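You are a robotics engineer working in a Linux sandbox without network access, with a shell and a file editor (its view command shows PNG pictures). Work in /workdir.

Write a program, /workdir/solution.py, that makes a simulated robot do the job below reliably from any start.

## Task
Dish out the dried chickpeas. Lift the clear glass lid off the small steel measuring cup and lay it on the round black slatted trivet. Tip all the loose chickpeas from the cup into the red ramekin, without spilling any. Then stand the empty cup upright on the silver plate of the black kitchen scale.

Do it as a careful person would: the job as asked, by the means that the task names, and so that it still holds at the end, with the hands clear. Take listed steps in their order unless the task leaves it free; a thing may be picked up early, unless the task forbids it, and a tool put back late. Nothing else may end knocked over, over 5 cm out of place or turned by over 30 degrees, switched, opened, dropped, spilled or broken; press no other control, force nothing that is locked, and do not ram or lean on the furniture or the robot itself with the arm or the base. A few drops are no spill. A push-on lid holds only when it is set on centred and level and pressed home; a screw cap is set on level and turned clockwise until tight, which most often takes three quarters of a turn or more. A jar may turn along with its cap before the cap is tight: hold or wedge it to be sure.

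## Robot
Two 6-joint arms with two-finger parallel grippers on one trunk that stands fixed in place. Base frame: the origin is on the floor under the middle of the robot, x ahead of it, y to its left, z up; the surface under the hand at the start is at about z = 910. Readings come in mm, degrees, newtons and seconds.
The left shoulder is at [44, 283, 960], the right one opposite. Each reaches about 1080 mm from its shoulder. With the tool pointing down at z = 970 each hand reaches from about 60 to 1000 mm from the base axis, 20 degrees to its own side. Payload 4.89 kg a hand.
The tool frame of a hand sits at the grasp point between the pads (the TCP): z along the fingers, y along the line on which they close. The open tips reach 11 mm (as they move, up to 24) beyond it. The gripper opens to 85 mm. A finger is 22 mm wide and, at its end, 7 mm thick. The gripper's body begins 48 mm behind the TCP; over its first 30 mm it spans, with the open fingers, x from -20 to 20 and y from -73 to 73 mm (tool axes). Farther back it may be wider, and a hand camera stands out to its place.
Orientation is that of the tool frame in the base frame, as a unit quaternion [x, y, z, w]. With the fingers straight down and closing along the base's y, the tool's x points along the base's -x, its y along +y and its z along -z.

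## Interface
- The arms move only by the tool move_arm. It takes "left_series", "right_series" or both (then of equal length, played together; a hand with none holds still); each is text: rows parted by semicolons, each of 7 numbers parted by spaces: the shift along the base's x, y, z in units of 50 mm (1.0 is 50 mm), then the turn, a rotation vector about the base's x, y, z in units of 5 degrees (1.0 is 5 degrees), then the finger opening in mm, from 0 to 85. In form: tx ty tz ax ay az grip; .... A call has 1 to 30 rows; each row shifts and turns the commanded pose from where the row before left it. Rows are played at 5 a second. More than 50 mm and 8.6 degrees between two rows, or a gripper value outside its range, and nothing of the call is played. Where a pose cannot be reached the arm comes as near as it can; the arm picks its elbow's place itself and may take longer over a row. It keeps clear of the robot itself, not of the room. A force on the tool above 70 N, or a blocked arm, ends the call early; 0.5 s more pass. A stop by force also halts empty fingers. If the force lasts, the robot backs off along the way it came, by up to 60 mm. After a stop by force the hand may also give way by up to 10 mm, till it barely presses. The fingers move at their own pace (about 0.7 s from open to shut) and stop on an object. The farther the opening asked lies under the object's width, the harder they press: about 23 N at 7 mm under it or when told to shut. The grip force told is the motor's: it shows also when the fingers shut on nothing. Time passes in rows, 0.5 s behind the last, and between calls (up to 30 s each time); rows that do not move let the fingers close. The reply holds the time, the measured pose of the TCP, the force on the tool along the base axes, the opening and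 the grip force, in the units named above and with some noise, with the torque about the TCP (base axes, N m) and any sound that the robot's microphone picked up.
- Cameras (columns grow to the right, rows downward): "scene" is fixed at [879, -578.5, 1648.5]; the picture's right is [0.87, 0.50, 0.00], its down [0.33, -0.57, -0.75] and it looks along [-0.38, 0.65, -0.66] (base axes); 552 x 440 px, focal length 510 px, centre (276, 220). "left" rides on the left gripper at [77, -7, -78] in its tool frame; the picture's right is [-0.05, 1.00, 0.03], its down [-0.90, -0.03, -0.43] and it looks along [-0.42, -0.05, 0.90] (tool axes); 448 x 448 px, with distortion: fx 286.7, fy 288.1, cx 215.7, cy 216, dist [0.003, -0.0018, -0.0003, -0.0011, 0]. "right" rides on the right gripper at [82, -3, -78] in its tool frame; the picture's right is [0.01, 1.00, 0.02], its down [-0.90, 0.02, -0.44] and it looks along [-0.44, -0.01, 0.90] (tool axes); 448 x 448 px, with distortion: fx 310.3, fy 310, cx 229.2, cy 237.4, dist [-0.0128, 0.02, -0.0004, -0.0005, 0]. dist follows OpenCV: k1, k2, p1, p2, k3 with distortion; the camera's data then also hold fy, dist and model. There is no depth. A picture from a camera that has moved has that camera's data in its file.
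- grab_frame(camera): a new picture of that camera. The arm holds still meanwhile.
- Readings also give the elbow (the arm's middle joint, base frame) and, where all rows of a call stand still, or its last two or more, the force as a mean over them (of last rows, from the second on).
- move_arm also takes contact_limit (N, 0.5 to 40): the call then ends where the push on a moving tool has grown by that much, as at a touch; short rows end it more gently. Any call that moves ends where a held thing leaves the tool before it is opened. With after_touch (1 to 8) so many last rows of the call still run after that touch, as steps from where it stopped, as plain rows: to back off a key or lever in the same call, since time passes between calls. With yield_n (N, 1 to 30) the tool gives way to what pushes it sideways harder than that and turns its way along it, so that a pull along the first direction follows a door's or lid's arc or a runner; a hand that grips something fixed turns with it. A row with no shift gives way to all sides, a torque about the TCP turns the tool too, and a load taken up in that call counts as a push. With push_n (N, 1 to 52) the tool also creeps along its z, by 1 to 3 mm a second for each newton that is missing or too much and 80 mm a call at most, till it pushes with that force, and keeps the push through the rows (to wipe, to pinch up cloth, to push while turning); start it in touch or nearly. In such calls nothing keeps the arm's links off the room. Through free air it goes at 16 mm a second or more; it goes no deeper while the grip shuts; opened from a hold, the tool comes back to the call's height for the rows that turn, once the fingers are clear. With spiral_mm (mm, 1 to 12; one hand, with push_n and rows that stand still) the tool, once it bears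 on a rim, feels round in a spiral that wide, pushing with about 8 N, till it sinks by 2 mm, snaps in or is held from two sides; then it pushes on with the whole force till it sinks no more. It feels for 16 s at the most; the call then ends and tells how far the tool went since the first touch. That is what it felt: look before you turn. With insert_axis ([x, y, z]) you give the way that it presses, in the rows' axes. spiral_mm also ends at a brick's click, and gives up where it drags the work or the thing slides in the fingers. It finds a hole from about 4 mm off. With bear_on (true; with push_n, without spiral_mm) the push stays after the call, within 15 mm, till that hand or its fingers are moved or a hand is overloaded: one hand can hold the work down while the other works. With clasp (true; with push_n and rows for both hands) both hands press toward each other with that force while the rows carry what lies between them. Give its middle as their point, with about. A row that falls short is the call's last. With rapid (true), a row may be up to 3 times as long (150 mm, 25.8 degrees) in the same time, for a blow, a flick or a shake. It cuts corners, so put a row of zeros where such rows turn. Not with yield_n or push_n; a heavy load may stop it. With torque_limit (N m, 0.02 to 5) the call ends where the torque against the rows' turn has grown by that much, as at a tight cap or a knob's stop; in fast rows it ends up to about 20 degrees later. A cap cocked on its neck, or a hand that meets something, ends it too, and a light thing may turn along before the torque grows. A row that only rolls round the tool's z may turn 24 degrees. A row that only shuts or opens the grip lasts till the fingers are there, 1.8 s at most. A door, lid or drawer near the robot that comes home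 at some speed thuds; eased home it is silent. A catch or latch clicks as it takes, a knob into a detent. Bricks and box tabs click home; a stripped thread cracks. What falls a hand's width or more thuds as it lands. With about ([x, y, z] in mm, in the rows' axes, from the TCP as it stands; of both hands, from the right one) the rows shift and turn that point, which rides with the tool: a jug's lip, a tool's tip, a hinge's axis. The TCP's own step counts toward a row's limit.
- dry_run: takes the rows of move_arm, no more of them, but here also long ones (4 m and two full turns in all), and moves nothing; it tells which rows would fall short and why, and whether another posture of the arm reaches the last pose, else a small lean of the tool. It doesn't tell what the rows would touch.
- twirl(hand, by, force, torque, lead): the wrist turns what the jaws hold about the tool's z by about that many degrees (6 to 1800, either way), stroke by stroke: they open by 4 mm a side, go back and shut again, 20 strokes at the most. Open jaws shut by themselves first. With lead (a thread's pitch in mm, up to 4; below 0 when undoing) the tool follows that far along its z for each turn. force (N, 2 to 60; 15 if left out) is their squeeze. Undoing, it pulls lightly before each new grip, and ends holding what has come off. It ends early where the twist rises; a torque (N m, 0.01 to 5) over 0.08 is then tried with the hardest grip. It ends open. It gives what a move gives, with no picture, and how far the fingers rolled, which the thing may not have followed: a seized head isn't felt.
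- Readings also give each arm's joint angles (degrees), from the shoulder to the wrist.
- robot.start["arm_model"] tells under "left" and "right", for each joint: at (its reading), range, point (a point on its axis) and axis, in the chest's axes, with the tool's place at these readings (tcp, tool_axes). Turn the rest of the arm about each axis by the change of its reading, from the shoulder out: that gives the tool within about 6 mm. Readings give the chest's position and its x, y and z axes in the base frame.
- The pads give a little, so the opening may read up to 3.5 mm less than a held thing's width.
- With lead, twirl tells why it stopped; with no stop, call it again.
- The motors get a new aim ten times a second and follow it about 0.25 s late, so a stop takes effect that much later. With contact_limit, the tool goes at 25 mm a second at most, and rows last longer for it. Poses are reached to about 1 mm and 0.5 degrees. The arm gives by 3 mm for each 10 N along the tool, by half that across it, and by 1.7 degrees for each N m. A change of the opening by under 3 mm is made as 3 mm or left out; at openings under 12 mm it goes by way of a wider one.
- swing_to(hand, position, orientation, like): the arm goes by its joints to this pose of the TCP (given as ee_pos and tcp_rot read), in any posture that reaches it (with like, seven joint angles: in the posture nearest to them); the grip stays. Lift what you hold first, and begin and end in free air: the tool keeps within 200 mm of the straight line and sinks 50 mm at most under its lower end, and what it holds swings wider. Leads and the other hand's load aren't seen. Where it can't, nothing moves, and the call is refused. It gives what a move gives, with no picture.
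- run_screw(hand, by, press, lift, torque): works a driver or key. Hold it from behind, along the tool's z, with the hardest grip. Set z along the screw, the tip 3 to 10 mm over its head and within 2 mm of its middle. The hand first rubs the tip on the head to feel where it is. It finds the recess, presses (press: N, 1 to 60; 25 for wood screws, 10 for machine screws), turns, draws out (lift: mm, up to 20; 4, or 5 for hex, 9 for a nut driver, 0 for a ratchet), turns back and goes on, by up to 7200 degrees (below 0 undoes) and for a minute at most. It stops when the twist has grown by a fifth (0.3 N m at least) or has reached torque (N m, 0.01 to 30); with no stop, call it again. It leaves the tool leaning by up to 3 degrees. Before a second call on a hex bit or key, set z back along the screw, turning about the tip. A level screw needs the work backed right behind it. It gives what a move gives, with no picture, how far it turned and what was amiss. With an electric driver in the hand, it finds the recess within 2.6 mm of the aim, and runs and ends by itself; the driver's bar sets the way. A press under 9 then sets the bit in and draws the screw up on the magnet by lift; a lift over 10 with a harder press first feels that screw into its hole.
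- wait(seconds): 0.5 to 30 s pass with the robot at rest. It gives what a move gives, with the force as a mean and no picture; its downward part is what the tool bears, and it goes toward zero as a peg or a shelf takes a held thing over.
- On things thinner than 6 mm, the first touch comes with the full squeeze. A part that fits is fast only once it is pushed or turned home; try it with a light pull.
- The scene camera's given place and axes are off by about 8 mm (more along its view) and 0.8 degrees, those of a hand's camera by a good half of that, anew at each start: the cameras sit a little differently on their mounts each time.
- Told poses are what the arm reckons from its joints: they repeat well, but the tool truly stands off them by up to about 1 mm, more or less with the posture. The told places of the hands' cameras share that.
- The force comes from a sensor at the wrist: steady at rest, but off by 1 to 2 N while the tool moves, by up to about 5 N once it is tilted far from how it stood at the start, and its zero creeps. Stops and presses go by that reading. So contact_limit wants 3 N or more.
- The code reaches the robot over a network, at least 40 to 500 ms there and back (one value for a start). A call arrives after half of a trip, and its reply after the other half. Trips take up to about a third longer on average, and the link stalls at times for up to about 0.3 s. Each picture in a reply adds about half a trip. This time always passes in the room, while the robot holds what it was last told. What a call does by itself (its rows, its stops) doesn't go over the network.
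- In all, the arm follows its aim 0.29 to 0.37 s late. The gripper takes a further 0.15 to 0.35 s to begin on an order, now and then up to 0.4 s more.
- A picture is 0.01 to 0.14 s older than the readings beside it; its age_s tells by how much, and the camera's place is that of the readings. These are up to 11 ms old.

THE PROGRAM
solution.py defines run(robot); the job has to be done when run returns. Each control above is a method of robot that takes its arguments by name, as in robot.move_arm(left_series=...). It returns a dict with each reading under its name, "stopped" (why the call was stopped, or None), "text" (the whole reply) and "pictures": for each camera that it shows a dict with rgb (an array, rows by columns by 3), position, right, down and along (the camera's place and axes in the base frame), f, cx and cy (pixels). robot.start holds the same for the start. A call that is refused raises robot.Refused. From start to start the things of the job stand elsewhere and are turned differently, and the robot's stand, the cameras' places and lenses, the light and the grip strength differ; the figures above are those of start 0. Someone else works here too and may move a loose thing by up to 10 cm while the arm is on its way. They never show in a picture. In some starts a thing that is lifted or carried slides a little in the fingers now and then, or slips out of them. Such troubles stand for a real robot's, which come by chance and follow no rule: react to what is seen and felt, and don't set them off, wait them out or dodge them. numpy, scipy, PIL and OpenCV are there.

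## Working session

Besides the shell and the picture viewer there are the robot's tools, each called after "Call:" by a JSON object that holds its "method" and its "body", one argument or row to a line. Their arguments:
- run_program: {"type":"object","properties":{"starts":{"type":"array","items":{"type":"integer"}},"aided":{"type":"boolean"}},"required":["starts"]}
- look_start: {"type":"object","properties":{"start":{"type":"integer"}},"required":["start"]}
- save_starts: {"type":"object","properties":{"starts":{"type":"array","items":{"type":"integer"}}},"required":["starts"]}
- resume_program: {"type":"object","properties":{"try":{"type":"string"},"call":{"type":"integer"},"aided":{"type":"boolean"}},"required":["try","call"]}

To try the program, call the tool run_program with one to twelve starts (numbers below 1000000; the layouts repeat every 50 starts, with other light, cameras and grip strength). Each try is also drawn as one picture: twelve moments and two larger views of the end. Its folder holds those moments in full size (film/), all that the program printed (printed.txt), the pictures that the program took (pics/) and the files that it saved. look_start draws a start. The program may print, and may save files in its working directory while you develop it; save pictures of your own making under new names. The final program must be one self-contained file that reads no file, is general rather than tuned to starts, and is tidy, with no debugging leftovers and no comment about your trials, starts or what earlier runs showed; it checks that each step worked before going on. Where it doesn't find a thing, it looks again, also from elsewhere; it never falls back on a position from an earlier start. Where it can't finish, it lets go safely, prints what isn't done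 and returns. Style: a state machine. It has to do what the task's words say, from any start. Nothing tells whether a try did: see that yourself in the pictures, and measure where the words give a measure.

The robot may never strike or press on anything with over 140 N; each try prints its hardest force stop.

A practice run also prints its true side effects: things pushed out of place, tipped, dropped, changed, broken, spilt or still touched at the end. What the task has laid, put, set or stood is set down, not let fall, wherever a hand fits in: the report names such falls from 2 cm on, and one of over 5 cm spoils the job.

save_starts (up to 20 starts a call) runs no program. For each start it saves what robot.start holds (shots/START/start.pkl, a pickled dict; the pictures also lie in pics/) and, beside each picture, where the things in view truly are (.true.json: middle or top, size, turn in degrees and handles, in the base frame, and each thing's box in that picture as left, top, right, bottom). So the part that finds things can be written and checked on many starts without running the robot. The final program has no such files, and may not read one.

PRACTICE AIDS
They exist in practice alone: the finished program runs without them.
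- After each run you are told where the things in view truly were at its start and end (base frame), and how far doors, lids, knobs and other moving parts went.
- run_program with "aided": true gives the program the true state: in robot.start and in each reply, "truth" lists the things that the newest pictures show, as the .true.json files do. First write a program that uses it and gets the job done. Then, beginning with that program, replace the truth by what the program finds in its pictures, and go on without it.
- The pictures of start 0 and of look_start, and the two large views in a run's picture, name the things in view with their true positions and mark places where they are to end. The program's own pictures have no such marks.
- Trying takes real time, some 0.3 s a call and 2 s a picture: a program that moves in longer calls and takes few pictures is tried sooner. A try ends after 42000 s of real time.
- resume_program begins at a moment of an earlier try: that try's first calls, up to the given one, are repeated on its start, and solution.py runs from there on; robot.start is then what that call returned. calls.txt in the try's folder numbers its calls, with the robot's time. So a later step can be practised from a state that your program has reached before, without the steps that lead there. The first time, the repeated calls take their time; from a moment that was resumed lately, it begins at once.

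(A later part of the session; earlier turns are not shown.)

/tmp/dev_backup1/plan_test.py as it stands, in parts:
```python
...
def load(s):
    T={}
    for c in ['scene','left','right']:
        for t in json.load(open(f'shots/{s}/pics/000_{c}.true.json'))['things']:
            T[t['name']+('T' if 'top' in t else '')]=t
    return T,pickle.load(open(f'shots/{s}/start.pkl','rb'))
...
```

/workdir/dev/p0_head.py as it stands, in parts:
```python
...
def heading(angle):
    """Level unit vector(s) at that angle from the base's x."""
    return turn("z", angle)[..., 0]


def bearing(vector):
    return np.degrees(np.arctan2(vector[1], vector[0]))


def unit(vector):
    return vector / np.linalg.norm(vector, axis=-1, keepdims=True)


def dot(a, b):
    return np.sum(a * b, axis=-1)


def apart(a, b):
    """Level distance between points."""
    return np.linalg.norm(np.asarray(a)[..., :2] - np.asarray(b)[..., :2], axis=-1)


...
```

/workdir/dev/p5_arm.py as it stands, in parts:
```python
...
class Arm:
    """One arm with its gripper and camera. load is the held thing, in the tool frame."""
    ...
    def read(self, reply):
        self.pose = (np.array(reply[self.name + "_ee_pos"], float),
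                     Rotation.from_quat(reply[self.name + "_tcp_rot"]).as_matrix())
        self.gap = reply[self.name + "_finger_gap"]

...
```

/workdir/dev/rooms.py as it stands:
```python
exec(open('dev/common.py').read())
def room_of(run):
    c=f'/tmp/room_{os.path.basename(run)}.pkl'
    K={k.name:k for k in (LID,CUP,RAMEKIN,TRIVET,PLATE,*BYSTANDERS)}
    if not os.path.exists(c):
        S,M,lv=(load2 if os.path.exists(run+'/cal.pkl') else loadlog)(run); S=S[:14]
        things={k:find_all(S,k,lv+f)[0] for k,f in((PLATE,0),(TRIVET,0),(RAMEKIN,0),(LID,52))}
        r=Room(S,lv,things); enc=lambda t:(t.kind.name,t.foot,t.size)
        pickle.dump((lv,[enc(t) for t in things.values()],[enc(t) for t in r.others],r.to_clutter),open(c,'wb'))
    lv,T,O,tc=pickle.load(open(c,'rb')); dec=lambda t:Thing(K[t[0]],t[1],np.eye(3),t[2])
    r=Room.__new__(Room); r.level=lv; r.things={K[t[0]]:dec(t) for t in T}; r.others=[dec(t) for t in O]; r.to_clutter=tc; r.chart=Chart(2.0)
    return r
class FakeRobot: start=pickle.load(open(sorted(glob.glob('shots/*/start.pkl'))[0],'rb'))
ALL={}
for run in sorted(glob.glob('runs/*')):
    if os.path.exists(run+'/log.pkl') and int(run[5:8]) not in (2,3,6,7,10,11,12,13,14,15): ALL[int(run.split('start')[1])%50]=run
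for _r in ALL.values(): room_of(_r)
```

Call:
{"method": "run_program", "body": {
  "starts": [102,103,104,105,113,106],
  "aided": true
}}

```text
start 102: the program ran to its end; ended at 243 s after 109 calls; force stops 0; side effects: none; picture: runs/020_start102/film.png
truly, at the start (base frame, mm): glass jar lid middle [489.0, -66.0, 965.0], turned -93.0 degrees; trivet top [523.0, 90.0, 922.0], turned -179.0 degrees; measuring cup middle [486.0, -108.0, 930.0], turned -93.0 degrees; ramekin middle [722.0, 57.0, 927.0], turned 83.0 degrees; scale plate top [927.0, -215.0, 924.0], turned -102.0 degrees; trivet middle [523.0, 90.0, 913.0], turned -179.0 degrees; hot plate dial middle [730.0, 251.0, 972.0], turned to 0.0 degrees (shut 0.0, open 165.0); pot holder middle [548.0, 372.0, 910.0], turned -121.0 degrees; coconut oil bowl middle [491.0, -307.0, 939.0], turned -93.0 degrees; coconut oil lump middle [481.0, -294.0, 917.0]
truly, at the end (base frame, mm): glass jar lid middle [524.0, 90.0, 931.0], turned -94.0 degrees; trivet top [523.0, 90.0, 922.0], turned -179.0 degrees; measuring cup middle [943.0, -252.0, 950.0], turned -69.0 degrees; ramekin middle [722.0, 57.0, 927.0], turned 83.0 degrees; scale plate top [927.0, -215.0, 924.0], turned -102.0 degrees; tea tree bottle cap middle [530.0, -455.0, 965.0], turned -57.0 degrees; lavender bottle cap middle [530.0, -390.0, 965.0], turned -74.0 degrees; tea tree oil bottle middle [530.0, -455.0, 936.0], turned -57.0 degrees; spoon middle [453.0, -697.0, 913.0], turned 71.0 degrees; teaspoon middle [397.0, -722.0, 911.0], turned 67.0 degrees; lavender oil bottle middle [530.0, -390.0, 936.0], turned -74.0 degrees; coconut oil bowl middle [491.0, -307.0, 939.0], turned -93.0 degrees; coconut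 oil lump middle [474.0, -325.0, 915.0]; coconut oil lump middle [501.0, -333.0, 916.0]
truly, parts that move: hot plate dial turns from 0 (shut) to 165 (open) degrees: 0 at the start, 0 to 0 on the way, 0 at the end; scale power button slides from 0 (shut) to 2 (open) mm: -0 at the start, -0 to -0 on the way, -0 at the end; scale tare button slides from 0 (shut) to 2 (open) mm: -0 at the start, -0 to -0 on the way, -0 at the end; top island chest drawer slides from 0 (shut) to 475 (open) mm: 0 at the start, 0 to 0 on the way, 0 at the end
The job is done.

start 103: the program ran to its end; ended at 308 s after 123 calls; force stops 0; side effects: none; picture: runs/020_start103/film.png
truly, at the start (base frame, mm): glass jar lid middle [410.0, -59.0, 966.0], turned -96.0 degrees; trivet top [479.0, 140.0, 923.0], turned 160.0 degrees; measuring cup middle [405.0, -101.0, 931.0], turned -96.0 degrees; ramekin middle [686.0, 36.0, 928.0], turned -178.0 degrees; scale plate top [822.0, -220.0, 925.0], turned -112.0 degrees; trivet middle [479.0, 140.0, 914.0], turned 160.0 degrees; hot plate dial middle [666.0, 246.0, 973.0], turned to 0.0 degrees (shut 0.0, open 165.0); coconut oil bowl middle [401.0, -300.0, 940.0], turned -96.0 degrees; coconut oil lump middle [392.0, -286.0, 918.0]; ribbed glass bowl middle [522.0, -191.0, 950.0], turned -132.0 degrees; coconut oil lump middle [383.0, -317.0, 916.0]; coconut oil lump middle [422.0, -312.0, 918.0]; coconut oil lump middle [410.0, -326.0, 917.0]; lavender bottle cap middle [412.0, -444.0, 966.0], turned -123.0 degrees
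truly, at the end (base frame, mm): glass jar lid middle [488.0, 150.0, 932.0], turned -144.0 degrees; trivet top [486.0, 149.0, 923.0], turned 161.0 degrees; measuring cup middle [843.0, -256.0, 951.0], turned -62.0 degrees; ramekin middle [686.0, 36.0, 928.0], turned -178.0 degrees; scale plate top [822.0, -220.0, 925.0], turned -112.0 degrees; lavender bottle cap middle [412.0, -444.0, 966.0], turned -123.0 degrees; tea tree bottle cap middle [465.0, -456.0, 966.0], turned -49.0 degrees; lavender oil bottle middle [412.0, -444.0, 937.0], turned -123.0 degrees; tea tree oil bottle middle [465.0, -456.0, 937.0], turned -49.0 degrees; spoon middle [376.0, -688.0, 914.0], turned 75.0 degrees; lotion jar lid middle [518.0, -685.0, 952.0], turned -112.0 degrees; pot holder middle [506.0, 460.0, 911.0], turned -119.0 degrees; teaspoon middle [286.0, -710.0, 912.0], turned 64.0 degrees; coconut oil bowl middle [401.0, -300.0, 940.0], turned -96.0 degrees; timer dial middle [448.0, -747.0, 953.0], turned to 0.0 degrees (shut 0.0, open 355.0); shea butter bowl middle [530.0, -379.0, 940.0], turned -86.0 degrees
truly, parts that move: hot plate dial turns from 0 (shut) to 165 (open) degrees: 0 at the start, 0 to 0 on the way, 0 at the end; scale power button slides from 0 (shut) to 2 (open) mm: -0 at the start, -0 to -0 on the way, -0 at the end; scale tare button slides from 0 (shut) to 2 (open) mm: -0 at the start, -0 to -0 on the way, -0 at the end; timer dial turns from 0 (shut) to 355 (open) degrees: 0 at the start, 0 to 0 on the way, 0 at the end
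lay_lid: the lid slipped out of the fingers
The job is done.

start 104: the program ran to its end; ended at 190 s after 85 calls; force stops 0; side effects: the hand isn't clear of measuring cup; picture: runs/020_start104/film.png
truly, at the start (base frame, mm): glass jar lid middle [441.0, -33.0, 975.0], turned -86.0 degrees; trivet top [464.0, 211.0, 932.0], turned -91.0 degrees; measuring cup middle [444.0, -75.0, 940.0], turned -86.0 degrees; ramekin middle [623.0, 103.0, 937.0], turned 120.0 degrees; scale plate top [875.0, -89.0, 934.0], turned -75.0 degrees; coconut oil bowl middle [472.0, -272.0, 948.0], turned -86.0 degrees; trivet middle [464.0, 211.0, 923.0], turned -91.0 degrees; coconut oil lump middle [461.0, -260.0, 927.0]; lavender bottle cap middle [484.0, -371.0, 975.0], turned -27.0 degrees; coconut oil lump middle [457.0, -292.0, 925.0]; coconut oil lump middle [495.0, -280.0, 927.0]; coconut oil lump middle [485.0, -297.0, 926.0]; ribbed glass bowl middle [610.0, -173.0, 959.0], turned -97.0 degrees; tea tree bottle cap middle [535.0, -384.0, 975.0], turned -84.0 degrees; lavender oil bottle middle [484.0, -371.0, 946.0], turned -27.0 degrees
truly, at the end (base frame, mm): glass jar lid middle [464.0, 212.0, 941.0], turned -86.0 degrees; trivet top [464.0, 211.0, 932.0], turned -91.0 degrees; measuring cup middle [522.0, 224.0, 958.0], turned 157.0 degrees; ramekin middle [623.0, 103.0, 937.0], turned 120.0 degrees; scale plate top [875.0, -89.0, 934.0], turned -75.0 degrees; trivet middle [464.0, 211.0, 923.0], turned -91.0 degrees; hot plate dial middle [642.0, 311.0, 982.0], turned to 0.0 degrees (shut 0.0, open 165.0); electric hot plate middle [733.0, 367.0, 950.0], turned -86.0 degrees; shallow saucepan middle [723.0, 424.0, 1031.0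], turned 134.0 degrees; pot holder middle [442.0, 448.0, 920.0], turned -135.0 degrees; scale power button middle [791.0, -62.0, 934.0], slid to -0.0 (shut 0.0, open 2.0); ribbed glass bowl middle [610.0, -173.0, 959.0], turned -97.0 degrees; kitchen scale middle [853.0, -95.0, 924.0], turned -75.0 degrees
truly, parts that move: scale power button slides from 0 (shut) to 2 (open) mm: -0 at the start, -0 to -0 on the way, -0 at the end; scale tare button slides from 0 (shut) to 2 (open) mm: -0 at the start, -0 to -0 on the way, -0 at the end; hot plate dial turns from 0 (shut) to 165 (open) degrees: 0 at the start, 0 to 0 on the way, 0 at the end; top island chest drawer slides from 0 (shut) to 475 (open) mm: 0 at the start, 0 to 0 on the way, 0 at the end
pour: the right arm finds no free way
pour: the right arm finds no free way
pour: the right arm finds no free way
pour: the right arm finds no free way
pour: the right arm finds no free way
pour: the right arm finds no free way
Not done: tipping the chickpeas into the ramekin; standing the cup on the scale.

start 105: the program ran to its end; ended at 262 s after 121 calls; force stops 0; side effects: none; picture: runs/020_start105/film.png
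truly, at the start (base frame, mm): glass jar lid middle [478.0, -22.0, 962.0], turned -83.0 degrees; trivet top [459.0, 196.0, 920.0], turned -75.0 degrees; measuring cup middle [483.0, -64.0, 928.0], turned -83.0 degrees; ramekin middle [822.0, 158.0, 925.0], turned 34.0 degrees; scale plate top [915.0, -56.0, 921.0], turned -78.0 degrees; coconut oil bowl middle [521.0, -259.0, 936.0], turned -83.0 degrees; trivet middle [459.0, 196.0, 911.0], turned -75.0 degrees; coconut oil lump middle [509.0, -248.0, 915.0]; ribbed glass bowl middle [639.0, -140.0, 947.0], turned -101.0 degrees; coconut oil lump middle [508.0, -280.0, 913.0]; coconut oil lump middle [545.0, -266.0, 914.0]; coconut oil lump middle [536.0, -283.0, 913.0]; lavender bottle cap middle [567.0, -341.0, 962.0], turned -84.0 degrees
truly, at the end (base frame, mm): glass jar lid middle [460.0, 196.0, 928.0], turned -83.0 degrees; trivet top [459.0, 196.0, 920.0], turned -75.0 degrees; measuring cup middle [926.0, -97.0, 947.0], turned -75.0 degrees; ramekin middle [822.0, 158.0, 925.0], turned 34.0 degrees; pot holder middle [433.0, 452.0, 908.0], turned -75.0 degrees; tea tree bottle cap middle [579.0, -394.0, 962.0], turned -94.0 degrees; lavender bottle cap middle [567.0, -341.0, 962.0], turned -84.0 degrees; teaspoon middle [501.0, -684.0, 909.0], turned 77.0 degrees
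truly, parts that move: scale power button slides from 0 (shut) to 2 (open) mm: -0 at the start, -0 to -0 on the way, -0 at the end; scale tare button slides from 0 (shut) to 2 (open) mm: -0 at the start, -0 to -0 on the way, -0 at the end; hot plate dial turns from 0 (shut) to 165 (open) degrees: 0 at the start, 0 to 0 on the way, 0 at the end; top island chest drawer slides from 0 (shut) to 475 (open) mm: 0 at the start, 0 to 0 on the way, 0 at the end
take_cup: the cup slipped out of the fingers
The job is done.

start 113: the program ran to its end; ended at 270 s after 114 calls; force stops 0; side effects: none; picture: runs/020_start113/film.png
truly, at the start (base frame, mm): glass jar lid middle [429.0, 34.0, 964.0], turned -86.0 degrees; trivet top [429.0, 203.0, 921.0], turned -3.0 degrees; measuring cup middle [432.0, -9.0, 929.0], turned -86.0 degrees; ramekin middle [643.0, 70.0, 926.0], turned -37.0 degrees; scale plate top [874.0, -56.0, 923.0], turned -95.0 degrees; coconut oil bowl middle [462.0, -205.0, 938.0], turned -86.0 degrees; ribbed glass bowl middle [561.0, -47.0, 948.0], turned -48.0 degrees; coconut oil lump middle [451.0, -193.0, 916.0]; trivet middle [429.0, 203.0, 912.0], turned -3.0 degrees; coconut oil lump middle [448.0, -225.0, 914.0]; coconut oil lump middle [485.0, -213.0, 916.0]; lavender bottle cap middle [462.0, -320.0, 964.0], turned -17.0 degrees; coconut oil lump middle [476.0, -229.0, 915.0]; lavender oil bottle middle [462.0, -320.0, 935.0], turned -17.0 degrees
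truly, at the end (base frame, mm): glass jar lid middle [431.0, 203.0, 930.0], turned -85.0 degrees; trivet top [429.0, 203.0, 921.0], turned -3.0 degrees; measuring cup middle [889.0, -95.0, 949.0], turned -69.0 degrees; ramekin middle [643.0, 70.0, 926.0], turned -37.0 degrees; scale plate top [874.0, -56.0, 923.0], turned -95.0 degrees; pot holder middle [412.0, 498.0, 909.0], turned -97.0 degrees; teaspoon middle [414.0, -610.0, 911.0], turned 79.0 degrees; lavender bottle cap middle [462.0, -320.0, 964.0], turned -17.0 degrees; tea tree bottle cap middle [552.0, -374.0, 964.0], turned -67.0 degrees; spoon middle [496.0, -606.0, 912.0], turned 67.0 degrees; lavender oil bottle middle [462.0, -320.0, 935.0], turned -17.0 degrees; timer dial middle [589.0, -636.0, 951.0], turned to 0.0 degrees (shut 0.0, open 355.0); tea tree oil bottle middle [552.0, -374.0, 935.0], turned -67.0 degrees; hot plate dial middle [627.0, 379.0, 971.0], turned to 0.0 degrees (shut 0.0, open 165.0)
truly, parts that move: scale tare button slides from 0 (shut) to 2 (open) mm: -0 at the start, -0 to -0 on the way, -0 at the end; scale power button slides from 0 (shut) to 2 (open) mm: -0 at the start, -0 to -0 on the way, -0 at the end; timer dial turns from 0 (shut) to 355 (open) degrees: 0 at the start, 0 to 0 on the way, 0 at the end; hot plate dial turns from 0 (shut) to 165 (open) degrees: 0 at the start, 0 to 0 on the way, 0 at the end; top island chest drawer slides from 0 (shut) to 475 (open) mm: 0 at the start, 0 to 0 on the way, 0 at the end
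The job is done.

start 106: the program ran to its end; ended at 272 s after 125 calls; force stops 0; side effects: none; picture: runs/020_start106/film.png
truly, at the start (base frame, mm): glass jar lid middle [403.0, 20.0, 966.0], turned -84.0 degrees; trivet top [418.0, 275.0, 923.0], turned 17.0 degrees; measuring cup middle [408.0, -22.0, 931.0], turned -84.0 degrees; ramekin middle [517.0, 115.0, 928.0], turned 2.0 degrees; scale plate top [850.0, -21.0, 925.0], turned -84.0 degrees; ribbed glass bowl middle [533.0, -98.0, 950.0], turned -113.0 degrees; coconut oil bowl middle [444.0, -217.0, 940.0], turned -84.0 degrees; lavender bottle cap middle [496.0, -293.0, 966.0], turned -65.0 degrees; coconut oil lump middle [432.0, -206.0, 918.0]; coconut oil lump middle [467.0, -225.0, 918.0]; coconut oil lump middle [458.0, -241.0, 917.0]; coconut oil lump middle [430.0, -238.0, 916.0]; hot plate dial middle [591.0, 372.0, 973.0], turned to 0.0 degrees (shut 0.0, open 165.0); lavender oil bottle middle [496.0, -293.0, 937.0], turned -65.0 degrees; shea butter bowl middle [588.0, -268.0, 940.0], turned -74.0 degrees; shea butter lump middle [570.0, -253.0, 916.0]
truly, at the end (base frame, mm): glass jar lid middle [419.0, 274.0, 932.0], turned -83.0 degrees; trivet top [418.0, 275.0, 923.0], turned 17.0 degrees; measuring cup middle [810.0, -10.0, 951.0], turned 165.0 degrees; ramekin middle [517.0, 115.0, 928.0], turned 2.0 degrees; scale plate top [850.0, -21.0, 925.0], turned -84.0 degrees; pot holder middle [383.0, 553.0, 911.0], turned -88.0 degrees; tea tree bottle cap middle [501.0, -358.0, 966.0], turned -114.0 degrees; teaspoon middle [418.0, -642.0, 912.0], turned 76.0 degrees; spoon middle [520.0, -581.0, 914.0], turned 88.0 degrees; lavender bottle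 cap middle [496.0, -293.0, 966.0], turned -65.0 degrees; tea tree oil bottle middle [501.0, -358.0, 937.0], turned -114.0 degrees; hot plate dial middle [591.0, 372.0, 973.0], turned to 0.0 degrees (shut 0.0, open 165.0); timer dial middle [584.0, -645.0, 953.0], turned to 0.0 degrees (shut 0.0, open 355.0); lotion jar lid middle [638.0, -544.0, 952.0], turned -89.0 degrees
truly, parts that move: hot plate dial turns from 0 (shut) to 165 (open) degrees: 0 at the start, 0 to 0 on the way, 0 at the end; scale tare button slides from 0 (shut) to 2 (open) mm: -0 at the start, -0 to -0 on the way, -0 at the end; scale power button slides from 0 (shut) to 2 (open) mm: -0 at the start, -0 to -0 on the way, -0 at the end; timer dial turns from 0 (shut) to 355 (open) degrees: 0 at the start, 0 to 0 on the way, 0 at the end; top island chest drawer slides from 0 (shut) to 475 (open) mm: 0 at the start, 0 to 0 on the way, 0 at the end
take_lid: the lid slipped out of the fingers
The job is done.
```

```bash
cd /workdir && sed -n '/STATE take_cup/,$p' runs/020_start104/trace.txt | cut -c1-220
```

```text
STATE take_cup
travel 2 75.92 mid [340. 520. 376.]
  l 110.60 16 [ 340.  519. 1289.] err 1.32 gap 85.10 F [0.8, -0.1, 0.7]   
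travel 2 93.80 mid [443. -55. 173.]
  r 114.60 16 [ 442.  -54. 1088.] err 1.43 gap 85.10 F [-0.6, -0.2, 0.2]   
  shot 22
travel 2 61.25 mid [400. -91. 152.]
  r 117.70 11 [ 401.  -91. 1067.] err 0.56 gap 85.10 F [-1.3, -1.1, 1.1]   
  shot 23
  seen cup [441.1 -32.5 914.5] size 1.00 lean 0.00 yaw 0.00 score 0.64 looks 1.22 second 0.00 ERR [0.1 0.2 0.5]
  seen cup [441.1 -32.5 914.5] size 1.00 lean 0.00 yaw -86.00 score 0.64 ERR [0.1 0.2 0.5]
choice take the cup 1 32.16 33.25
travel 2 24.52 mid [434. -42.  90.]
  r 120.20 7 [ 434.  -42. 1004.] err 0.39 gap 85.10 F [-0.4, -0.3, 0.0]   
  shot 24
confirm cup 1.01 0.55
  r 123.20 10 [441. -32. 961.] err 0.54 gap 85.10 F [-0.7, -0.3, 0.5]   
  r 124.80 2 [441. -32. 961.] err 0.40 gap 79.50 F [-0.7, -0.2, 1.2]   
  r 127.20 8 [ 442.  -32. 1025.] err 0.59 gap 79.50 F [-0.5, -0.3, -0.9]  inhand [-38.   26.2  11.3] tilt 0  
STATE decide
STATE move_cup
choice set the cup down 533 24.01 24.01
travel 2 24.01 mid [448.  -8.  72.]
  r 130.30 11 [448.  -8. 986.] err 0.72 gap 79.50 F [-0.6, -0.1, -1.1]  inhand [-38.   26.4  11.4] tilt 0  
  shot 25 held [-4.4 -0.5  4.2] [-32.3   0.2] 0.30
  r 134.20 19 [447.  -7. 962.] err 10.87 gap 79.50 F [-0.8, 0.2, 0.3]  inhand [-37.9  26.8  11.5] tilt 2 stopped in row 15 (right hand): the force on the tool changed by as mu 
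set True [-0.  -0.1  1.9]
  r 135.80 2 [447.  -7. 962.] err 0.00 gap 85.10 F [-0.8, 0.2, 0.5]   
  r 137.90 7 [ 447.  -16. 1022.] err 0.97 gap 85.10 F [-0.4, -0.1, 0.2]   
STATE decide
STATE take_cup
travel 2 39.91 mid [450. -31. 175.]
  r 139.90 6 [ 449.  -31. 1088.] err 0.73 gap 85.10 F [-0.5, 0.5, -0.5]   
  shot 26
travel 2 64.28 mid [407. -66. 154.]
  r 143.10 11 [ 408.  -67. 1069.] err 0.63 gap 85.10 F [-1.4, -0.7, 0.4]   
  shot 27
  seen cup [446.6  -6.5 914.5] size 1.00 lean 0.00 yaw 0.00 score 0.62 looks 1.22 second 0.47 ERR [ 0.1 -0.1  0.4]
  seen cup [446.6  -6.5 914.5] size 1.00 lean 0.00 yaw -46.50 score 0.62 ERR [ 0.1 -0.1  0.4]
choice take the cup 4 33.09 33.09
travel 2 15.39 mid [454. -42.  73.]
  r 146.20 10 [454. -41. 987.] err 0.59 gap 85.10 F [-2.0, -0.4, 0.8]   
  shot 28
confirm cup 1.05 0.94
  r 149.20 10 [447.  -6. 960.] err 0.79 gap 85.10 F [-1.7, -1.0, 1.0]   
  r 150.70 2 [447.  -6. 960.] err 0.32 gap 79.20 F [-1.6, -1.6, 2.0]   
  r 153.10 8 [ 447.   -6. 1024.] err 0.55 gap 79.20 F [-2.4, -0.7, -0.9]  inhand [-37.1  22.6 -17. ] tilt 0  
STATE decide
STATE pour
choice pour 2744 15.00 15.00
travel 20 17.23 mid [429.  15. 169.]
  r 161.30 30 [ 423.    4. 1085.] err 0.92 gap 79.20 F [0.5, 1.0, -2.8]  inhand [-37.   22.8 -17.2] tilt 16  
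  r 168.10 30 [ 542.  181. 1020.] err 1.19 gap 79.20 F [1.0, -0.6, -2.0]  inhand [-37.2  22.3 -17.6] tilt 8  
  r 169.70 4 [ 562.  207. 1005.] err 0.27 gap 79.20 F [0.9, -0.7, -2.3]  inhand [-37.2  22.6 -17.3] tilt 0  
  shot 29 held [-1.3 -0.9  7. ] [-0.  -0.1] 0.37
  seen ramekin [621.  105.4 914.5] size 0.99 lean 0.00 yaw 0.00 score 0.57 looks 1.39 second 0.00 ERR [-2.   2.4  0.2]
choice pour 2744 15.00 15.00
plan [300.   0.   0.   0.]
TROUBLE the right arm finds no free way
STATE recover
STATE decide
STATE pour
choice pour 2744 15.00 15.00
TROUBLE the right arm finds no free way
STATE recover
STATE decide
STATE pour
choice pour 2744 15.00 15.00
TROUBLE the right arm finds no free way
STATE recover
STATE decide
STATE pour
choice pour 2744 15.00 15.00
TROUBLE the right arm finds no free way
STATE recover
STATE decide
STATE pour
choice pour 2744 15.00 15.00
TROUBLE the right arm finds no free way
STATE recover
STATE decide
STATE pour
choice pour 2744 15.00 15.00
TROUBLE the right arm finds no free way
STATE give_up
choice set the cup down 3320 23.98 23.98
  r 186.50 30 [561. 207. 978.] err 45.84 gap 79.20 F [2.0, -0.3, -0.1]  inhand [-37.5  22.9 -17.4] tilt 0 stopped in row 14 (right hand): the force on the tool changed by as mu 
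  r 188.10 2 [561. 207. 978.] err 0.00 gap 85.10 F [1.6, -0.4, -0.9]   
  r 189.80 7 [ 552.  218. 1008.] err 19.32 gap 85.10 F [1.5, -0.7, -1.2]   
STATE finish
others [('pan', array([776., 371., 914.]), 0.6), ('large bowl', array([ 610., -172.,  914.]), 0.56), ('small bowl', array([ 472., -271.,  914.]), 0.5), ('small bowl', array([ 615., -327.,  914.]), 0.48)]
```

View /workdir/runs/020_start104/film.png

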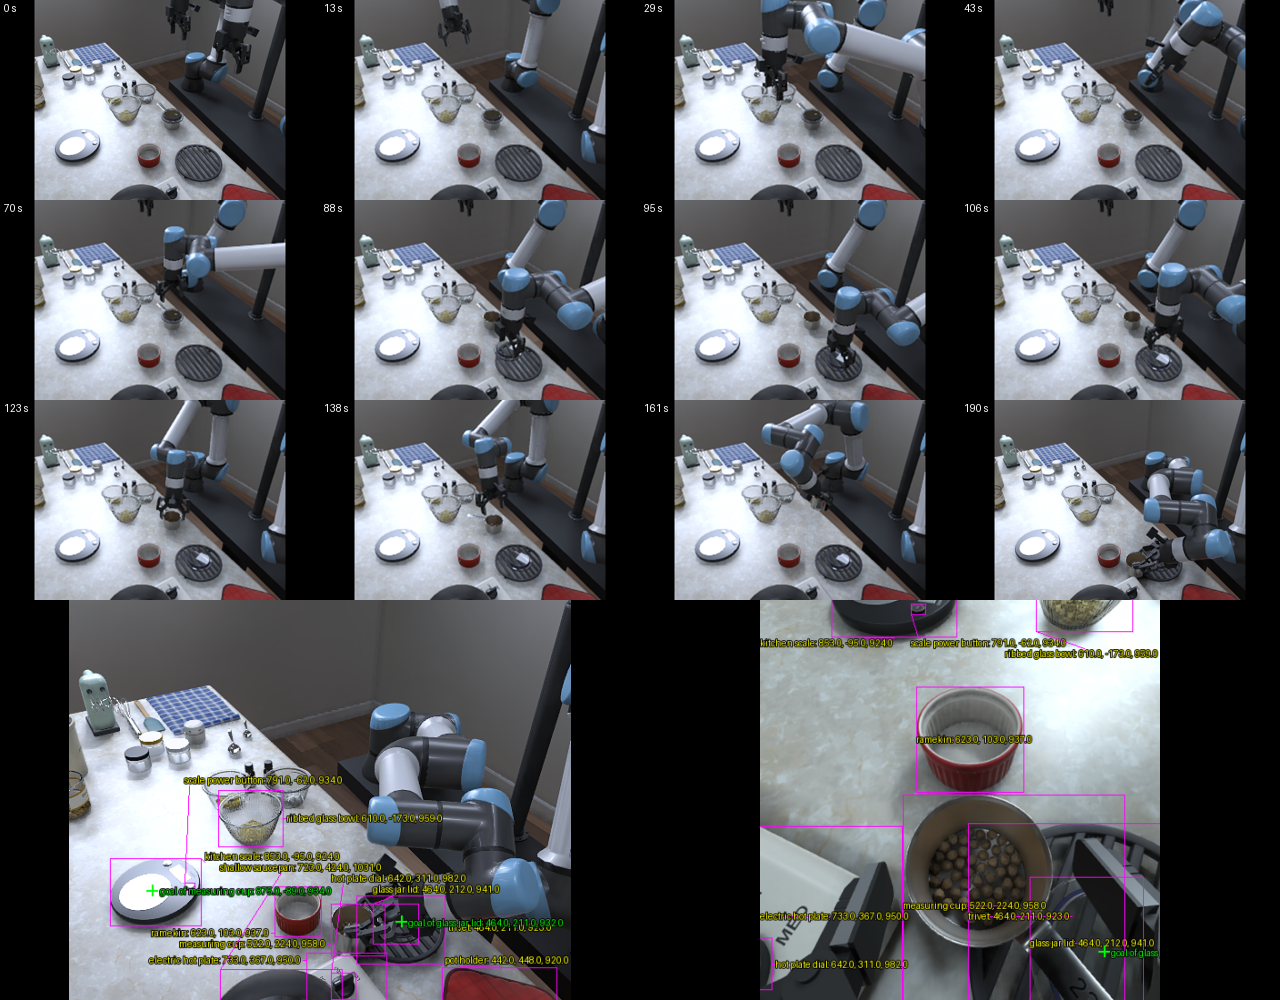

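```bash
cd /workdir && cat dev/common.py; cat dev/t_chain.py; cat dev/chain.sh; tail -5 runs/020_start104/calls.txt | cut -c1-600; ls runs/020_start104
```

```text
import pickle,glob,sys,time,os
STAT=[]
for f in sorted(glob.glob('/workdir/dev/p[0-9]_*.py')): exec(compile(open(f).read(),f,'exec'))
sys.path.insert(0,'/workdir/dev'); from mont import mont
np.set_printoptions(suppress=True,linewidth=200,precision=2)
def TT(tr): return {t['name']+('T' if 'top' in t else ''):t for t in tr}
def loadlog(run):
    L=pickle.load(open(run+'/log.pkl','rb')); M={'left':Mount(),'right':Mount()}; S=[]
    for tag,name,pic,pose,gap,tr in L:
        s=Shot(pic,M[name],pose); s.tag,s.name,s.T,s.gap=tag,name,TT(tr),gap; S.append(s)
    lv=None
    if os.path.exists(f'dev/cal/{os.path.basename(run)}.pkl'):
        lv,M['left'].error,M['right'].error=pickle.load(open(f'dev/cal/{os.path.basename(run)}.pkl','rb'))
    return S,M,lv
RUNS=sorted(glob.glob('runs/00[45]_*'),key=lambda r:int(r.split('start')[1]))
def note(*a): pass
def load2(run):
    L=pickle.load(open(run+'/log.pkl','rb')); M={'left':Mount(),'right':Mount()}; S=[]
    lv,M['left'].error,M['right'].error=pickle.load(open(run+'/cal.pkl','rb'))
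    for tag,name,pic,pose,load,tr in L:
        s=Shot(pic,M[name],pose); s.tag,s.name,s.T,s.load,s.pic=tag,name,TT(tr),None,pic; S.append(s)
        if load:
            s.load=h=Thing({'lid':LID,'cup':CUP}[load[0]],load[1],load[2]).out_of(pose); s.free0=s.free.copy()
            s.hide(h.at(circles([(h.kind.radius + 3, h.kind.circles[0][1])])))
    return S,M,lv
exec(open('dev/rooms.py').read())
OUT=[]
def note(*a):
    if a[0]=='choice': OUT.append('%s:%.0f'%(a[1].split()[0],a[3]))
    if a[0]=='plan': OUT.append(str(a[1]))
    if a[0]=='travel' and (a[1]>3 or a[2]<12): OUT.append('T%d/%.0f/h%.0f'%(a[1],a[2],a[4][2]))
    if a[0]=='TROUBLE': OUT.append('!!'+str(a[1]))
    if a[0]=='STATE' and a[1]=='move_cup': OUT.append('MOVE')
def judge(*a): pass
def play(self,poses,**k):
    self.pose=poses[-1]; self.gap=79; return 'touch' if k else None
Arm.play=play; Arm.look=lambda s:None
def feel(self,pose,step=2.5,force=4):
    self.pose=(pose[0]+(9*UP if step==2 else 7*UP if step==2.5 else 0),pose[1]); return True
Arm.feel=feel
Job.spot=lambda s,shots,kind,w:s.room.things[kind]; Job.confirm=lambda s,a,t,tol:t
with_handle=lambda s,c:c; refine=lambda s,t,**k:t; grainy_area=lambda s,v:0 if v.kind is CUP else 5000
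FakeRobot.wait=lambda **k:None
rng=np.random.default_rng(int(sys.argv[2]) if len(sys.argv)>2 else 0); mode=sys.argv[1]
_print=print; print=lambda *a:OUT.append('OK' if 'is done' in a[0] else '')
def one(n):
    OUT.clear(); run=ALL[n]; room=room_of(run); rng=np.random.default_rng([n,int(sys.argv[2])])
    T=TT(pickle.load(open(run+'/log.pkl','rb'))[0][-1]); yaw=T['measuring cup']['yaw'] if 'measuring cup' in T else -88
    k={'r':RAMEKIN,'c':LID,'p':PLATE,'t':TRIVET,'y':LID}.get(mode)
    if mode=='y': yaw=rng.uniform(-180,180)
    for _ in range(500 if k else 0):
        t=room.things[k]; f=t.foot+rng.uniform(40,100)*heading(rng.uniform(0,360)); p=np.append(f[:2],room.level+10)
        bl=[x for x in [*room.without(k).things.values(),*room.others]]
        if f[0]>370 and min(apart(f,x.foot)-x.radius-x.kind.skirt for x in bl)>t.radius+t.kind.skirt+5 and room.to_clutter[tuple(((f[:2]-room.chart.low)/2).astype(int))]>t.radius-5: room.things[k]=replace(t,foot=f); break
    room.things[CUP]=Thing(CUP,room.things[LID].foot-52*UP,turn('z',yaw))
    J=Job(FakeRobot); J.room=room; J.survey=J.decide; J.TRIES=2; t0=time.process_time(); J.run()
    return '%2d %2.0fs '%(n,time.process_time()-t0)+' '.join(OUT)
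import multiprocessing as mp
with mp.Pool(2) as p:
    for l in p.map(one,sorted(ALL)):
        if len(sys.argv)<4 or '!!' in l: _print(l)
export OMP_NUM_THREADS=1; for m in $1; do for s in $2; do echo "$m$s:" ; python dev/t_chain.py $m $s q 2>&1 | tail -4 | sed 's/stand:33 //g; s/pour:15 //g; s/take:10 //; s/\.//g; s/  */ /g; s/the right arm finds //g' | cut -c1-130; done; done
81 169.7 s move_arm
82 169.8 s grab_frame
83 186.5 s move_arm
84 188.1 s move_arm
85 189.8 s move_arm
cal.pkl
calls.txt
clutter.png
film
film.png
log.pkl
pics
printed.txt
solution.py
trace.txt
```

```bash
cd /workdir && sed -n '/STATE take_lid/,/STATE take_cup/p' runs/020_start103/trace.txt | cut -c1-260; sed -n '/STATE move_cup/,$p' runs/020_start106/trace.txt | cut -c1-200
```

```text
STATE take_lid
travel 2 68.94 mid [410. -53. 152.]
  l 73.60 11 [ 410.  -54. 1057.] err 0.53 gap 85.30 F [0.1, 0.1, 0.3]   
  shot 14
travel 3 67.50 mid [410. -58. 152.]
  l 81.00 29 [ 410.  -64. 1057.] err 0.96 gap 85.30 F [0.0, 0.0, 0.4]   
  shot 15
  seen lid [409.  -58.4 957.3] size 1.01 lean 0.00 yaw 0.00 score 0.45 looks 3.47 second 0.00 ERR [-1.   0.6 -0.2]
  seen lid [409.  -58.4 957.7] size 1.00 lean 0.80 yaw -0.00 score 0.46 ERR [-1.   0.4  0.3]
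choice take the lid 6 10.64 10.67
travel 2 18.42 mid [409. -58. 102.]
  l 86.20 16 [ 408.  -59. 1007.] err 1.31 gap 85.30 F [0.3, -0.2, 0.7]   
  shot 16
confirm lid 0.99 0.26
  l 90.80 17 [410. -59. 974.] err 6.24 gap 85.30 F [-0.1, -0.5, 2.2]  stopped in row 15 (left hand): the force on the tool changed by as muc 
lid touch True [ 1.  -0.8 -0.9]
  l 92.20 2 [410. -59. 977.] err 0.22 gap 85.30 F [0.3, -0.1, 0.2]   
  l 94.10 2 [410. -59. 977.] err 0.10 gap 78.80 F [0.1, -0.4, 0.4]   
  l 96.10 5 [ 410.  -59. 1002.] err 0.62 gap 78.80 F [0.3, -0.3, -1.8]  inhand [-0.2 -0.1 11.6] tilt 0  
STATE decide
STATE lay_lid
travel 2 23.34 mid [517. 142. 117.]
  l 98.20 15 [ 451.   18. 1009.] err 141.34 gap 58.30 F [0.2, -0.5, 0.4]  inhand [ 6.7 -3.3 95.4] tilt 0 MOVED measuring cup [-2. -7.  0.] yaw -96.0 tilt 0 stopped in row 6 (left hand): the held thing left the tool; the comman 
TROUBLE the lid slipped out of the fingers
STATE recover
  l 102.20 2 [ 451.   18. 1009.] err 0.00 gap 85.30 F [-0.3, -0.7, 0.4]   
  l 104.00 4 [ 451.   18. 1049.] err 0.32 gap 85.30 F [0.1, -0.1, 0.0]   
STATE decide
STATE take_lid
travel 2 61.08 mid [451.  23. 152.]
  l 108.00 15 [ 451.   22. 1058.] err 1.13 gap 85.30 F [0.0, -0.4, 0.4]   
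  shot 17
travel 3 68.94 mid [450.  18. 152.]
  l 115.50 29 [ 451.   14. 1058.] err 1.38 gap 85.30 F [0.1, 0.0, 0.4]   
  shot 18
  seen lid [443.   15.1 905.3] size 1.01 lean 0.00 yaw 0.00 score 0.37 looks 3.42 second 0.00 ERR [-1.   1.1 -0.2]
  seen lid [442.8  14.6 905. ] size 1.01 lean 2.60 yaw 0.04 score 0.38 ERR [-1.1  0.3 -0.5]
choice take the lid 10 8.82 8.82
travel 3 53.29 mid [447.  14. 131.]
  l 122.30 24 [443.  14. 954.] err 0.34 gap 85.30 F [0.0, -0.6, 0.9]   
  shot 19
confirm lid 0.75 1.16
  l 126.80 17 [443.  15. 922.] err 6.81 gap 85.30 F [0.9, -0.4, 2.0]  stopped in row 15 (left hand): the force on the tool changed by as muc 
lid touch True [-0.1  0.1 -0.2]
  l 128.40 2 [443.  15. 925.] err 0.24 gap 85.30 F [0.0, -0.3, 0.5]   
  l 130.30 2 [443.  15. 925.] err 0.14 gap 79.10 F [-0.4, 0.0, 1.2]   
  l 132.30 5 [442.  15. 950.] err 0.71 gap 79.10 F [0.3, 0.2, -4.7]  inhand [-0.5 -0.4 11.9] tilt 3 MOVED trivetT [1. 2. 8.] yaw 160.0 tilt None MOVED trivet [1. 2. 8.] yaw 160.0 tilt 7  
STATE decide
STATE lay_lid
travel 2 36.02 mid [517. 142. 117.]
  l 136.40 15 [ 517.  142. 1022.] err 0.55 gap 79.10 F [0.0, -0.8, -1.3]  inhand [-0.7 -0.2 11.4] tilt 2 MOVED trivetT [ 6.  7. -8.] yaw 161.0 tilt None MOVED trivet [ 6.  7. -8.] yaw 161.0 tilt 0  
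  shot 20
  seen trivet [486.6 150.1 905.3] size 1.01 lean 0.00 yaw 0.00 score 0.43 looks 1.75 second 0.00 ERR [0.6 1.1 0.5]
travel 2 43.04 mid [487. 150.  83.]
  l 139.40 6 [487. 150. 988.] err 0.49 gap 79.10 F [0.1, -0.5, -1.2]  inhand [-1.   0.2 11.5] tilt 2  
  shot 21
confirm trivet 1.10 0.75
  l 141.60 3 [487. 150. 962.] err 0.52 gap 79.10 F [-0.1, -0.4, -0.9]  inhand [-1.1  0.1 12. ] tilt 2  
  l 145.00 15 [487. 150. 943.] err 8.73 gap 79.10 F [0.0, 0.3, -1.0]  inhand [-0.7  0.1 11.4] tilt 0 stopped in row 12 (left hand): the force on the tool changed by as muc 
set True [ 0.7 -0.1 -0.3]
  l 146.90 2 [487. 150. 944.] err 0.20 gap 85.30 F [0.3, 0.1, 0.4]   
  l 149.40 7 [ 487.  151. 1004.] err 0.76 gap 85.30 F [0.1, -0.5, 0.0]   
STATE check_lid
travel 2 49.25 mid [469. 149. 152.]
  l 151.50 5 [ 470.  150. 1056.] err 0.62 gap 85.30 F [0.1, -0.7, -0.1]   
  shot 22
  seen trivet [486.4 150.1 905.3] size 1.01 lean 0.00 yaw 0.00 score 0.52 looks 1.41 second 0.00 ERR [0.4 1.1 0.4]
travel 2 82.68 mid [486. 150. 132.]
  l 154.00 4 [ 486.  150. 1037.] err 0.42 gap 85.30 F [-0.2, -0.1, 0.5]   
  shot 23
travel 2 82.32 mid [487. 149. 132.]
  l 158.90 16 [ 487.  149. 1037.] err 0.32 gap 85.30 F [-0.2, -0.1, 0.7]   
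  shot 24
  seen lid [488.2 151.5 923.3] size 0.99 lean 0.00 yaw 0.00 score 0.28 looks 3.65 second 0.21 ERR [ 0.2  1.5 -0.3]
STATE decide
STATE take_cup
STATE move_cup
choice set the cup down 1 24.02 24.02
travel 16 24.02 mid [404.  21. 160.]
  r 163.20 30 [ 404.   21. 1060.] err 0.75 gap 77.50 F [0.5, -0.2, 0.2]  inhand [-40.9  17.6  12.7] tilt 2  
  r 167.80 19 [404.  21. 977.] err 0.92 gap 77.50 F [-0.3, -0.5, -1.5]  inhand [-41.3  17.7  12.7] tilt 6  
  shot 28 held [-4.2  0.   3.7] [-37.5  -0.8] 0.24
  r 171.80 18 [405.  21. 951.] err 8.12 gap 77.50 F [-0.5, -0.1, 0.0]  inhand [-40.6  17.7  12.1] tilt 4 stopped in row 16 (right hand): the force on the tool changed by as mu 
set True [ 0.7  1.4 -1. ]
  r 173.40 2 [405.  21. 951.] err 0.00 gap 85.20 F [-0.5, -0.3, -0.3]  MOVED measuring cup [ 0. -2.  0.] yaw 117.0 tilt 0  
  r 175.50 7 [ 405.   27. 1011.] err 0.93 gap 85.20 F [-0.4, -0.6, -0.9]   
STATE decide
STATE take_cup
travel 3 40.00 mid [410.  18. 139.]
  r 181.60 27 [ 416.    8. 1078.] err 0.61 gap 85.20 F [0.9, 0.5, 0.6]   
  shot 29
travel 2 65.24 mid [377. -38. 154.]
  r 184.80 11 [ 377.  -38. 1060.] err 0.57 gap 85.20 F [2.6, 1.9, -1.1]   
  shot 30
  seen cup [406.1  18.9 905.9] size 1.00 lean 0.00 yaw 0.00 score 0.58 looks 1.22 second 0.40 ERR [0.9 0.7 0.9]
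  seen cup [406.1  18.9 905.9] size 1.00 lean 0.00 yaw 116.50 score 0.58 ERR [0.9 0.7 0.9]
choice take the cup 4 27.50 32.09
travel 16 15.34 mid [394.  11. 181.]
  r 192.40 30 [ 407.   46. 1028.] err 0.65 gap 85.20 F [-2.6, -0.7, 0.2]   
  r 194.50 7 [409.  54. 979.] err 0.45 gap 85.20 F [-3.3, -1.1, -1.3]   
  shot 31
confirm cup 1.11 0.67
  r 197.40 10 [407.  18. 952.] err 1.19 gap 85.20 F [-3.8, -1.3, -1.5]   
  r 199.20 2 [407.  18. 952.] err 0.36 gap 79.20 F [-3.3, -1.1, -0.5]   
  r 201.50 8 [ 407.   18. 1015.] err 1.08 gap 79.20 F [-3.6, -1.6, -2.5]  inhand [-37.8  23.6 -15.3] tilt 0  
STATE decide
STATE pour
choice pour 2744 15.00 15.00
travel 2 15.34 mid [456. 216. 105.]
  r 205.80 14 [ 456.  216. 1011.] err 0.49 gap 79.20 F [-2.4, -0.8, -4.4]  inhand [-37.2  23.2 -15.2] tilt 0  
  shot 32 held [-0.2 -0.8  6.3] [-0.2 -0. ] 0.40
  seen ramekin [515.8 116.2 905.9] size 0.99 lean 0.00 yaw 0.00 score 0.55 looks 1.27 second 0.00 ERR [-1.2  1.2  0.8]
choice pour 2744 15.00 15.00
plan [300.   0.   0.   0.]
travel 4 15.34 mid [439. 156. 107.]
  r 209.80 11 [ 489.  164. 1014.] err 0.55 gap 79.20 F [-2.6, -0.7, -4.5]  inhand [-37.7  23.7 -15.5] tilt 1  
  r 213.20 13 [ 497.  151. 1008.] err 1.18 gap 78.50 F [0.8, 0.3, -0.7]  inhand [-39.4  20.7 -16.8] tilt 59  
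  shot 33 held [-1.4 -0.9  5.6] [-2.4 -0.4] 0.42
confirm ramekin 0.95 0.38
  r 217.00 14 [ 504.  138. 1000.] err 0.67 gap 78.00 F [1.3, 1.5, 1.4]  inhand [-40.1  18.6 -14.8] tilt 83  
  shot 34 held [-0.8 -0.9  7.1] [-7.2  0.2] 0.28
choice pour 68 15.00 15.00
plan [315.   0.   0.  10.]
  r 224.10 30 [ 513.  120. 1004.] err 1.19 gap 78.00 F [-0.3, 2.5, 2.9]  inhand [-40.   18.8 -15.3] tilt 117  
  r 225.40 3 [ 513.  120. 1005.] err 0.50 gap 78.00 F [-0.3, 2.5, 3.2]  inhand [-39.4  18.9 -15.5] tilt 119  
  shot 35 held [-1.6 -0.8  5.5] [-4.3  0.7] 0.43
left over 0.00
  r 231.20 16 [ 484.  149. 1015.] err 0.57 gap 77.50 F [0.4, 0.2, -1.2]  inhand [-38.3  19.4 -11.8] tilt 39  
  shot 36 held [ 2.6 -0.3  7.1] [-6.6  1.5] 0.36
arrived 6030.60
  r 234.40 11 [ 476.  158. 1014.] err 0.96 gap 77.50 F [-1.2, -0.4, -3.8]  inhand [-38.8  19.8 -12.2] tilt 4  
STATE decide
STATE stand_cup
choice stand the cup 64 31.02 31.02
travel 2 16.34 mid [748.  62. 116.]
  r 238.80 18 [ 748.   61. 1021.] err 0.43 gap 77.50 F [-1.3, -0.3, -4.5]  inhand [-38.   19.9 -12.6] tilt 4  
  shot 37 held [ 0.4 -1.5  9.6] [-8.7  1.1] 0.31
  seen scale [850.1 -20.9 905.9] size 0.99 lean 0.00 yaw 0.00 score 0.72 looks 1.33 second 0.00 ERR [0.1 0.1 0.3]
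choice stand the cup 64 28.53 28.53
travel 2 23.02 mid [767.  46.  86.]
  r 240.80 5 [767.  46. 992.] err 0.82 gap 77.50 F [-1.2, -0.6, -3.9]  inhand [-38.6  19.8 -12.6] tilt 1  
  shot 38 held [-0.4 -0.9  8.8] [-9.4  1.1] 0.30
  seen scale [849.8 -20.8 905.9] size 0.99 lean 0.00 yaw 0.00 score 0.71 looks 1.33 second 0.00 ERR [-0.2  0.2  0.2]
choice stand the cup 64 29.19 29.19
travel 2 17.00 mid [850. -19.  81.]
  r 243.70 9 [850. -20. 986.] err 0.97 gap 77.50 F [-1.5, 0.1, -4.3]  inhand [-38.3  19.1 -12.5] tilt 1  
  r 246.70 15 [850. -19. 969.] err 9.39 gap 77.30 F [-0.6, -0.3, -3.1]  inhand [-38.7  18.7 -12.5] tilt 1 stopped in row 12 (right hand): the force on the tool changed by as mu 
set True [-0.1  0.1  0.4]
  r 248.20 2 [850. -19. 969.] err 0.10 gap 85.20 F [-0.7, -0.3, -3.3]   
  r 250.30 7 [ 834.   -6. 1020.] err 0.69 gap 85.20 F [-1.1, -0.3, -3.8]   
STATE check_cup
travel 2 29.73 mid [799.  15. 143.]
  r 252.10 5 [ 800.   15. 1049.] err 0.68 gap 85.20 F [-1.0, -0.4, -3.4]   
  shot 39
  seen cup [850.6 -22.  925.4] size 1.00 lean 0.00 yaw 0.00 score 0.54 looks 1.18 second 0.00 ERR [-0.5 -1.   0.3]
STATE decide
STATE check_lid
travel 3 67.44 mid [ 570. -253.  264.]
  r 258.10 25 [ 339. -520. 1289.] err 1.12 gap 85.20 F [0.7, 0.4, -0.4]   
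travel 2 84.86 mid [402. 257. 151.]
  l 261.20 12 [ 402.  257. 1057.] err 0.56 gap 85.20 F [0.3, 0.9, -0.2]   
  shot 40
  seen trivet [418.5 274.9 905.9] size 1.00 lean 0.00 yaw 0.00 score 0.53 looks 1.37 second 0.00 ERR [ 0.5 -0.1  0.9]
travel 2 80.49 mid [419. 258. 131.]
  l 263.10 4 [ 419.  259. 1037.] err 0.48 gap 85.20 F [-0.3, 0.2, 0.0]   
  shot 41
travel 2 71.17 mid [434. 273. 131.]
  l 267.20 16 [ 434.  273. 1037.] err 0.47 gap 85.20 F [-0.7, 0.3, -0.5]   
  shot 42
  seen lid [419.3 274.1 923.9] size 1.00 lean 0.00 yaw 0.00 score 0.29 looks 3.87 second 0.21 ERR [0.3 0.1 0.4]
STATE finish
travel 2 76.87 mid [340. 520. 384.]
  l 271.80 16 [ 340.  520. 1290.] err 0.58 gap 85.20 F [-0.1, -0.3, -0.4]   
others [('small bowl', array([ 589., -268.,  906.]), 0.55), ('pan', array([724., 438., 906.]), 0.51), ('large bowl', array([534., -97., 906.]), 0.48), ('small bowl', array([ 443., -218.,  906.]), 0.47
```

```bash
cd /workdir && cat dev/rooms.py; cat > /tmp/a.py <<'EOF'
exec(open('dev/rooms.py').read())
L=pickle.load(open('runs/020_start104/log.pkl','rb'))
arm=Arm(FakeRobot,'right'); b=arm.body
p,R=L[-1][3]
def info(p,R):
    along=R[:,2]; wrist=p-b.hand*along; spoke=wrist-b.base
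    pan=np.arctan2(spoke[1],spoke[0])-np.arcsin(b.offset/apart(wrist,b.base))
    out,across=heading(np.degrees(pan)),heading(np.degrees(pan)+90)
    link=unit(np.cross(along,across)); knee=wrist-b.link*link
    radial,height=dot(knee-b.base,out),knee[2]-b.base[2]
    bend=np.degrees(np.arccos(np.clip((radial**2+height**2-b.upper**2-b.fore**2)/(2*b.upper*b.fore),-1,1)))
    roll=np.degrees(np.arctan2(dot(R[:,1],link),-dot(R[:,0],link)))
    print(p,'pan',np.degrees(pan).round(1),'aa',dot(along,across).round(3),np.degrees(np.arccos(-dot(along,across))).round(1),'bend',bend.round(1),'roll',roll.round(1), 'bearing',bearing(along).round(1))
for q in (p,[561,207,978],[552,218,1008],[549,228,1026]): info(np.array(q,float),R)
print(b.base,b.hand,b.offset,b.link,b.upper,b.fore)
print(FakeRobot.start['arm_model']['right']['range'])
EOF
python /tmp/a.py 2>&1 | tail
```

```text
exec(open('dev/common.py').read())
def room_of(run):
    c=f'/tmp/room_{os.path.basename(run)}.pkl'
    K={k.name:k for k in (LID,CUP,RAMEKIN,TRIVET,PLATE,*BYSTANDERS)}
    if not os.path.exists(c):
        S,M,lv=(load2 if os.path.exists(run+'/cal.pkl') else loadlog)(run); S=S[:14]
        things={k:find_all(S,k,lv+f)[0] for k,f in((PLATE,0),(TRIVET,0),(RAMEKIN,0),(LID,52))}
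        r=Room(S,lv,things); enc=lambda t:(t.kind.name,t.foot,t.size)
        pickle.dump((lv,[enc(t) for t in things.values()],[enc(t) for t in r.others],r.to_clutter),open(c,'wb'))
    lv,T,O,tc=pickle.load(open(c,'rb')); dec=lambda t:Thing(K[t[0]],t[1],np.eye(3),t[2])
    r=Room.__new__(Room); r.level=lv; r.things={K[t[0]]:dec(t) for t in T}; r.others=[dec(t) for t in O]; r.to_clutter=tc; r.chart=Chart(2.0)
    return r
class FakeRobot: start=pickle.load(open(sorted(glob.glob('shots/*/start.pkl'))[0],'rb'))
ALL={}
for run in sorted(glob.glob('runs/*')):
    if os.path.exists(run+'/log.pkl') and int(run[5:8]) not in (2,3,6,7,10,11,12,13,14,15): ALL[int(run.split('start')[1])%50]=run
for _r in ALL.values(): room_of(_r)
[ 562.   206.9 1005.4] pan 54.7 aa -0.75 41.4 bend 14.3 roll -58.5 bearing -55.3
[561. 207. 978.] pan 54.8 aa -0.75 41.4 bend 21.3 roll -58.4 bearing -55.3
[ 552.  218. 1008.] pan 55.7 aa -0.746 41.8 bend 0.0 roll -57.2 bearing -55.3
[ 549.  228. 1026.] pan 56.2 aa -0.743 42.0 bend 0.0 roll -56.5 bearing -55.3
[  59.9 -419.9  960.1] 242.0105400000002 133.9576105132524 100.02657332657982 425.03518466062116 392.0669249558162
[[-170.0, 170.0], [-95.0, 112.0], [0.0, 0.0], [2.0, 164.0], [-66.0, 273.0], [-170.0, 170.0], [-175.0, 175.0]]
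```

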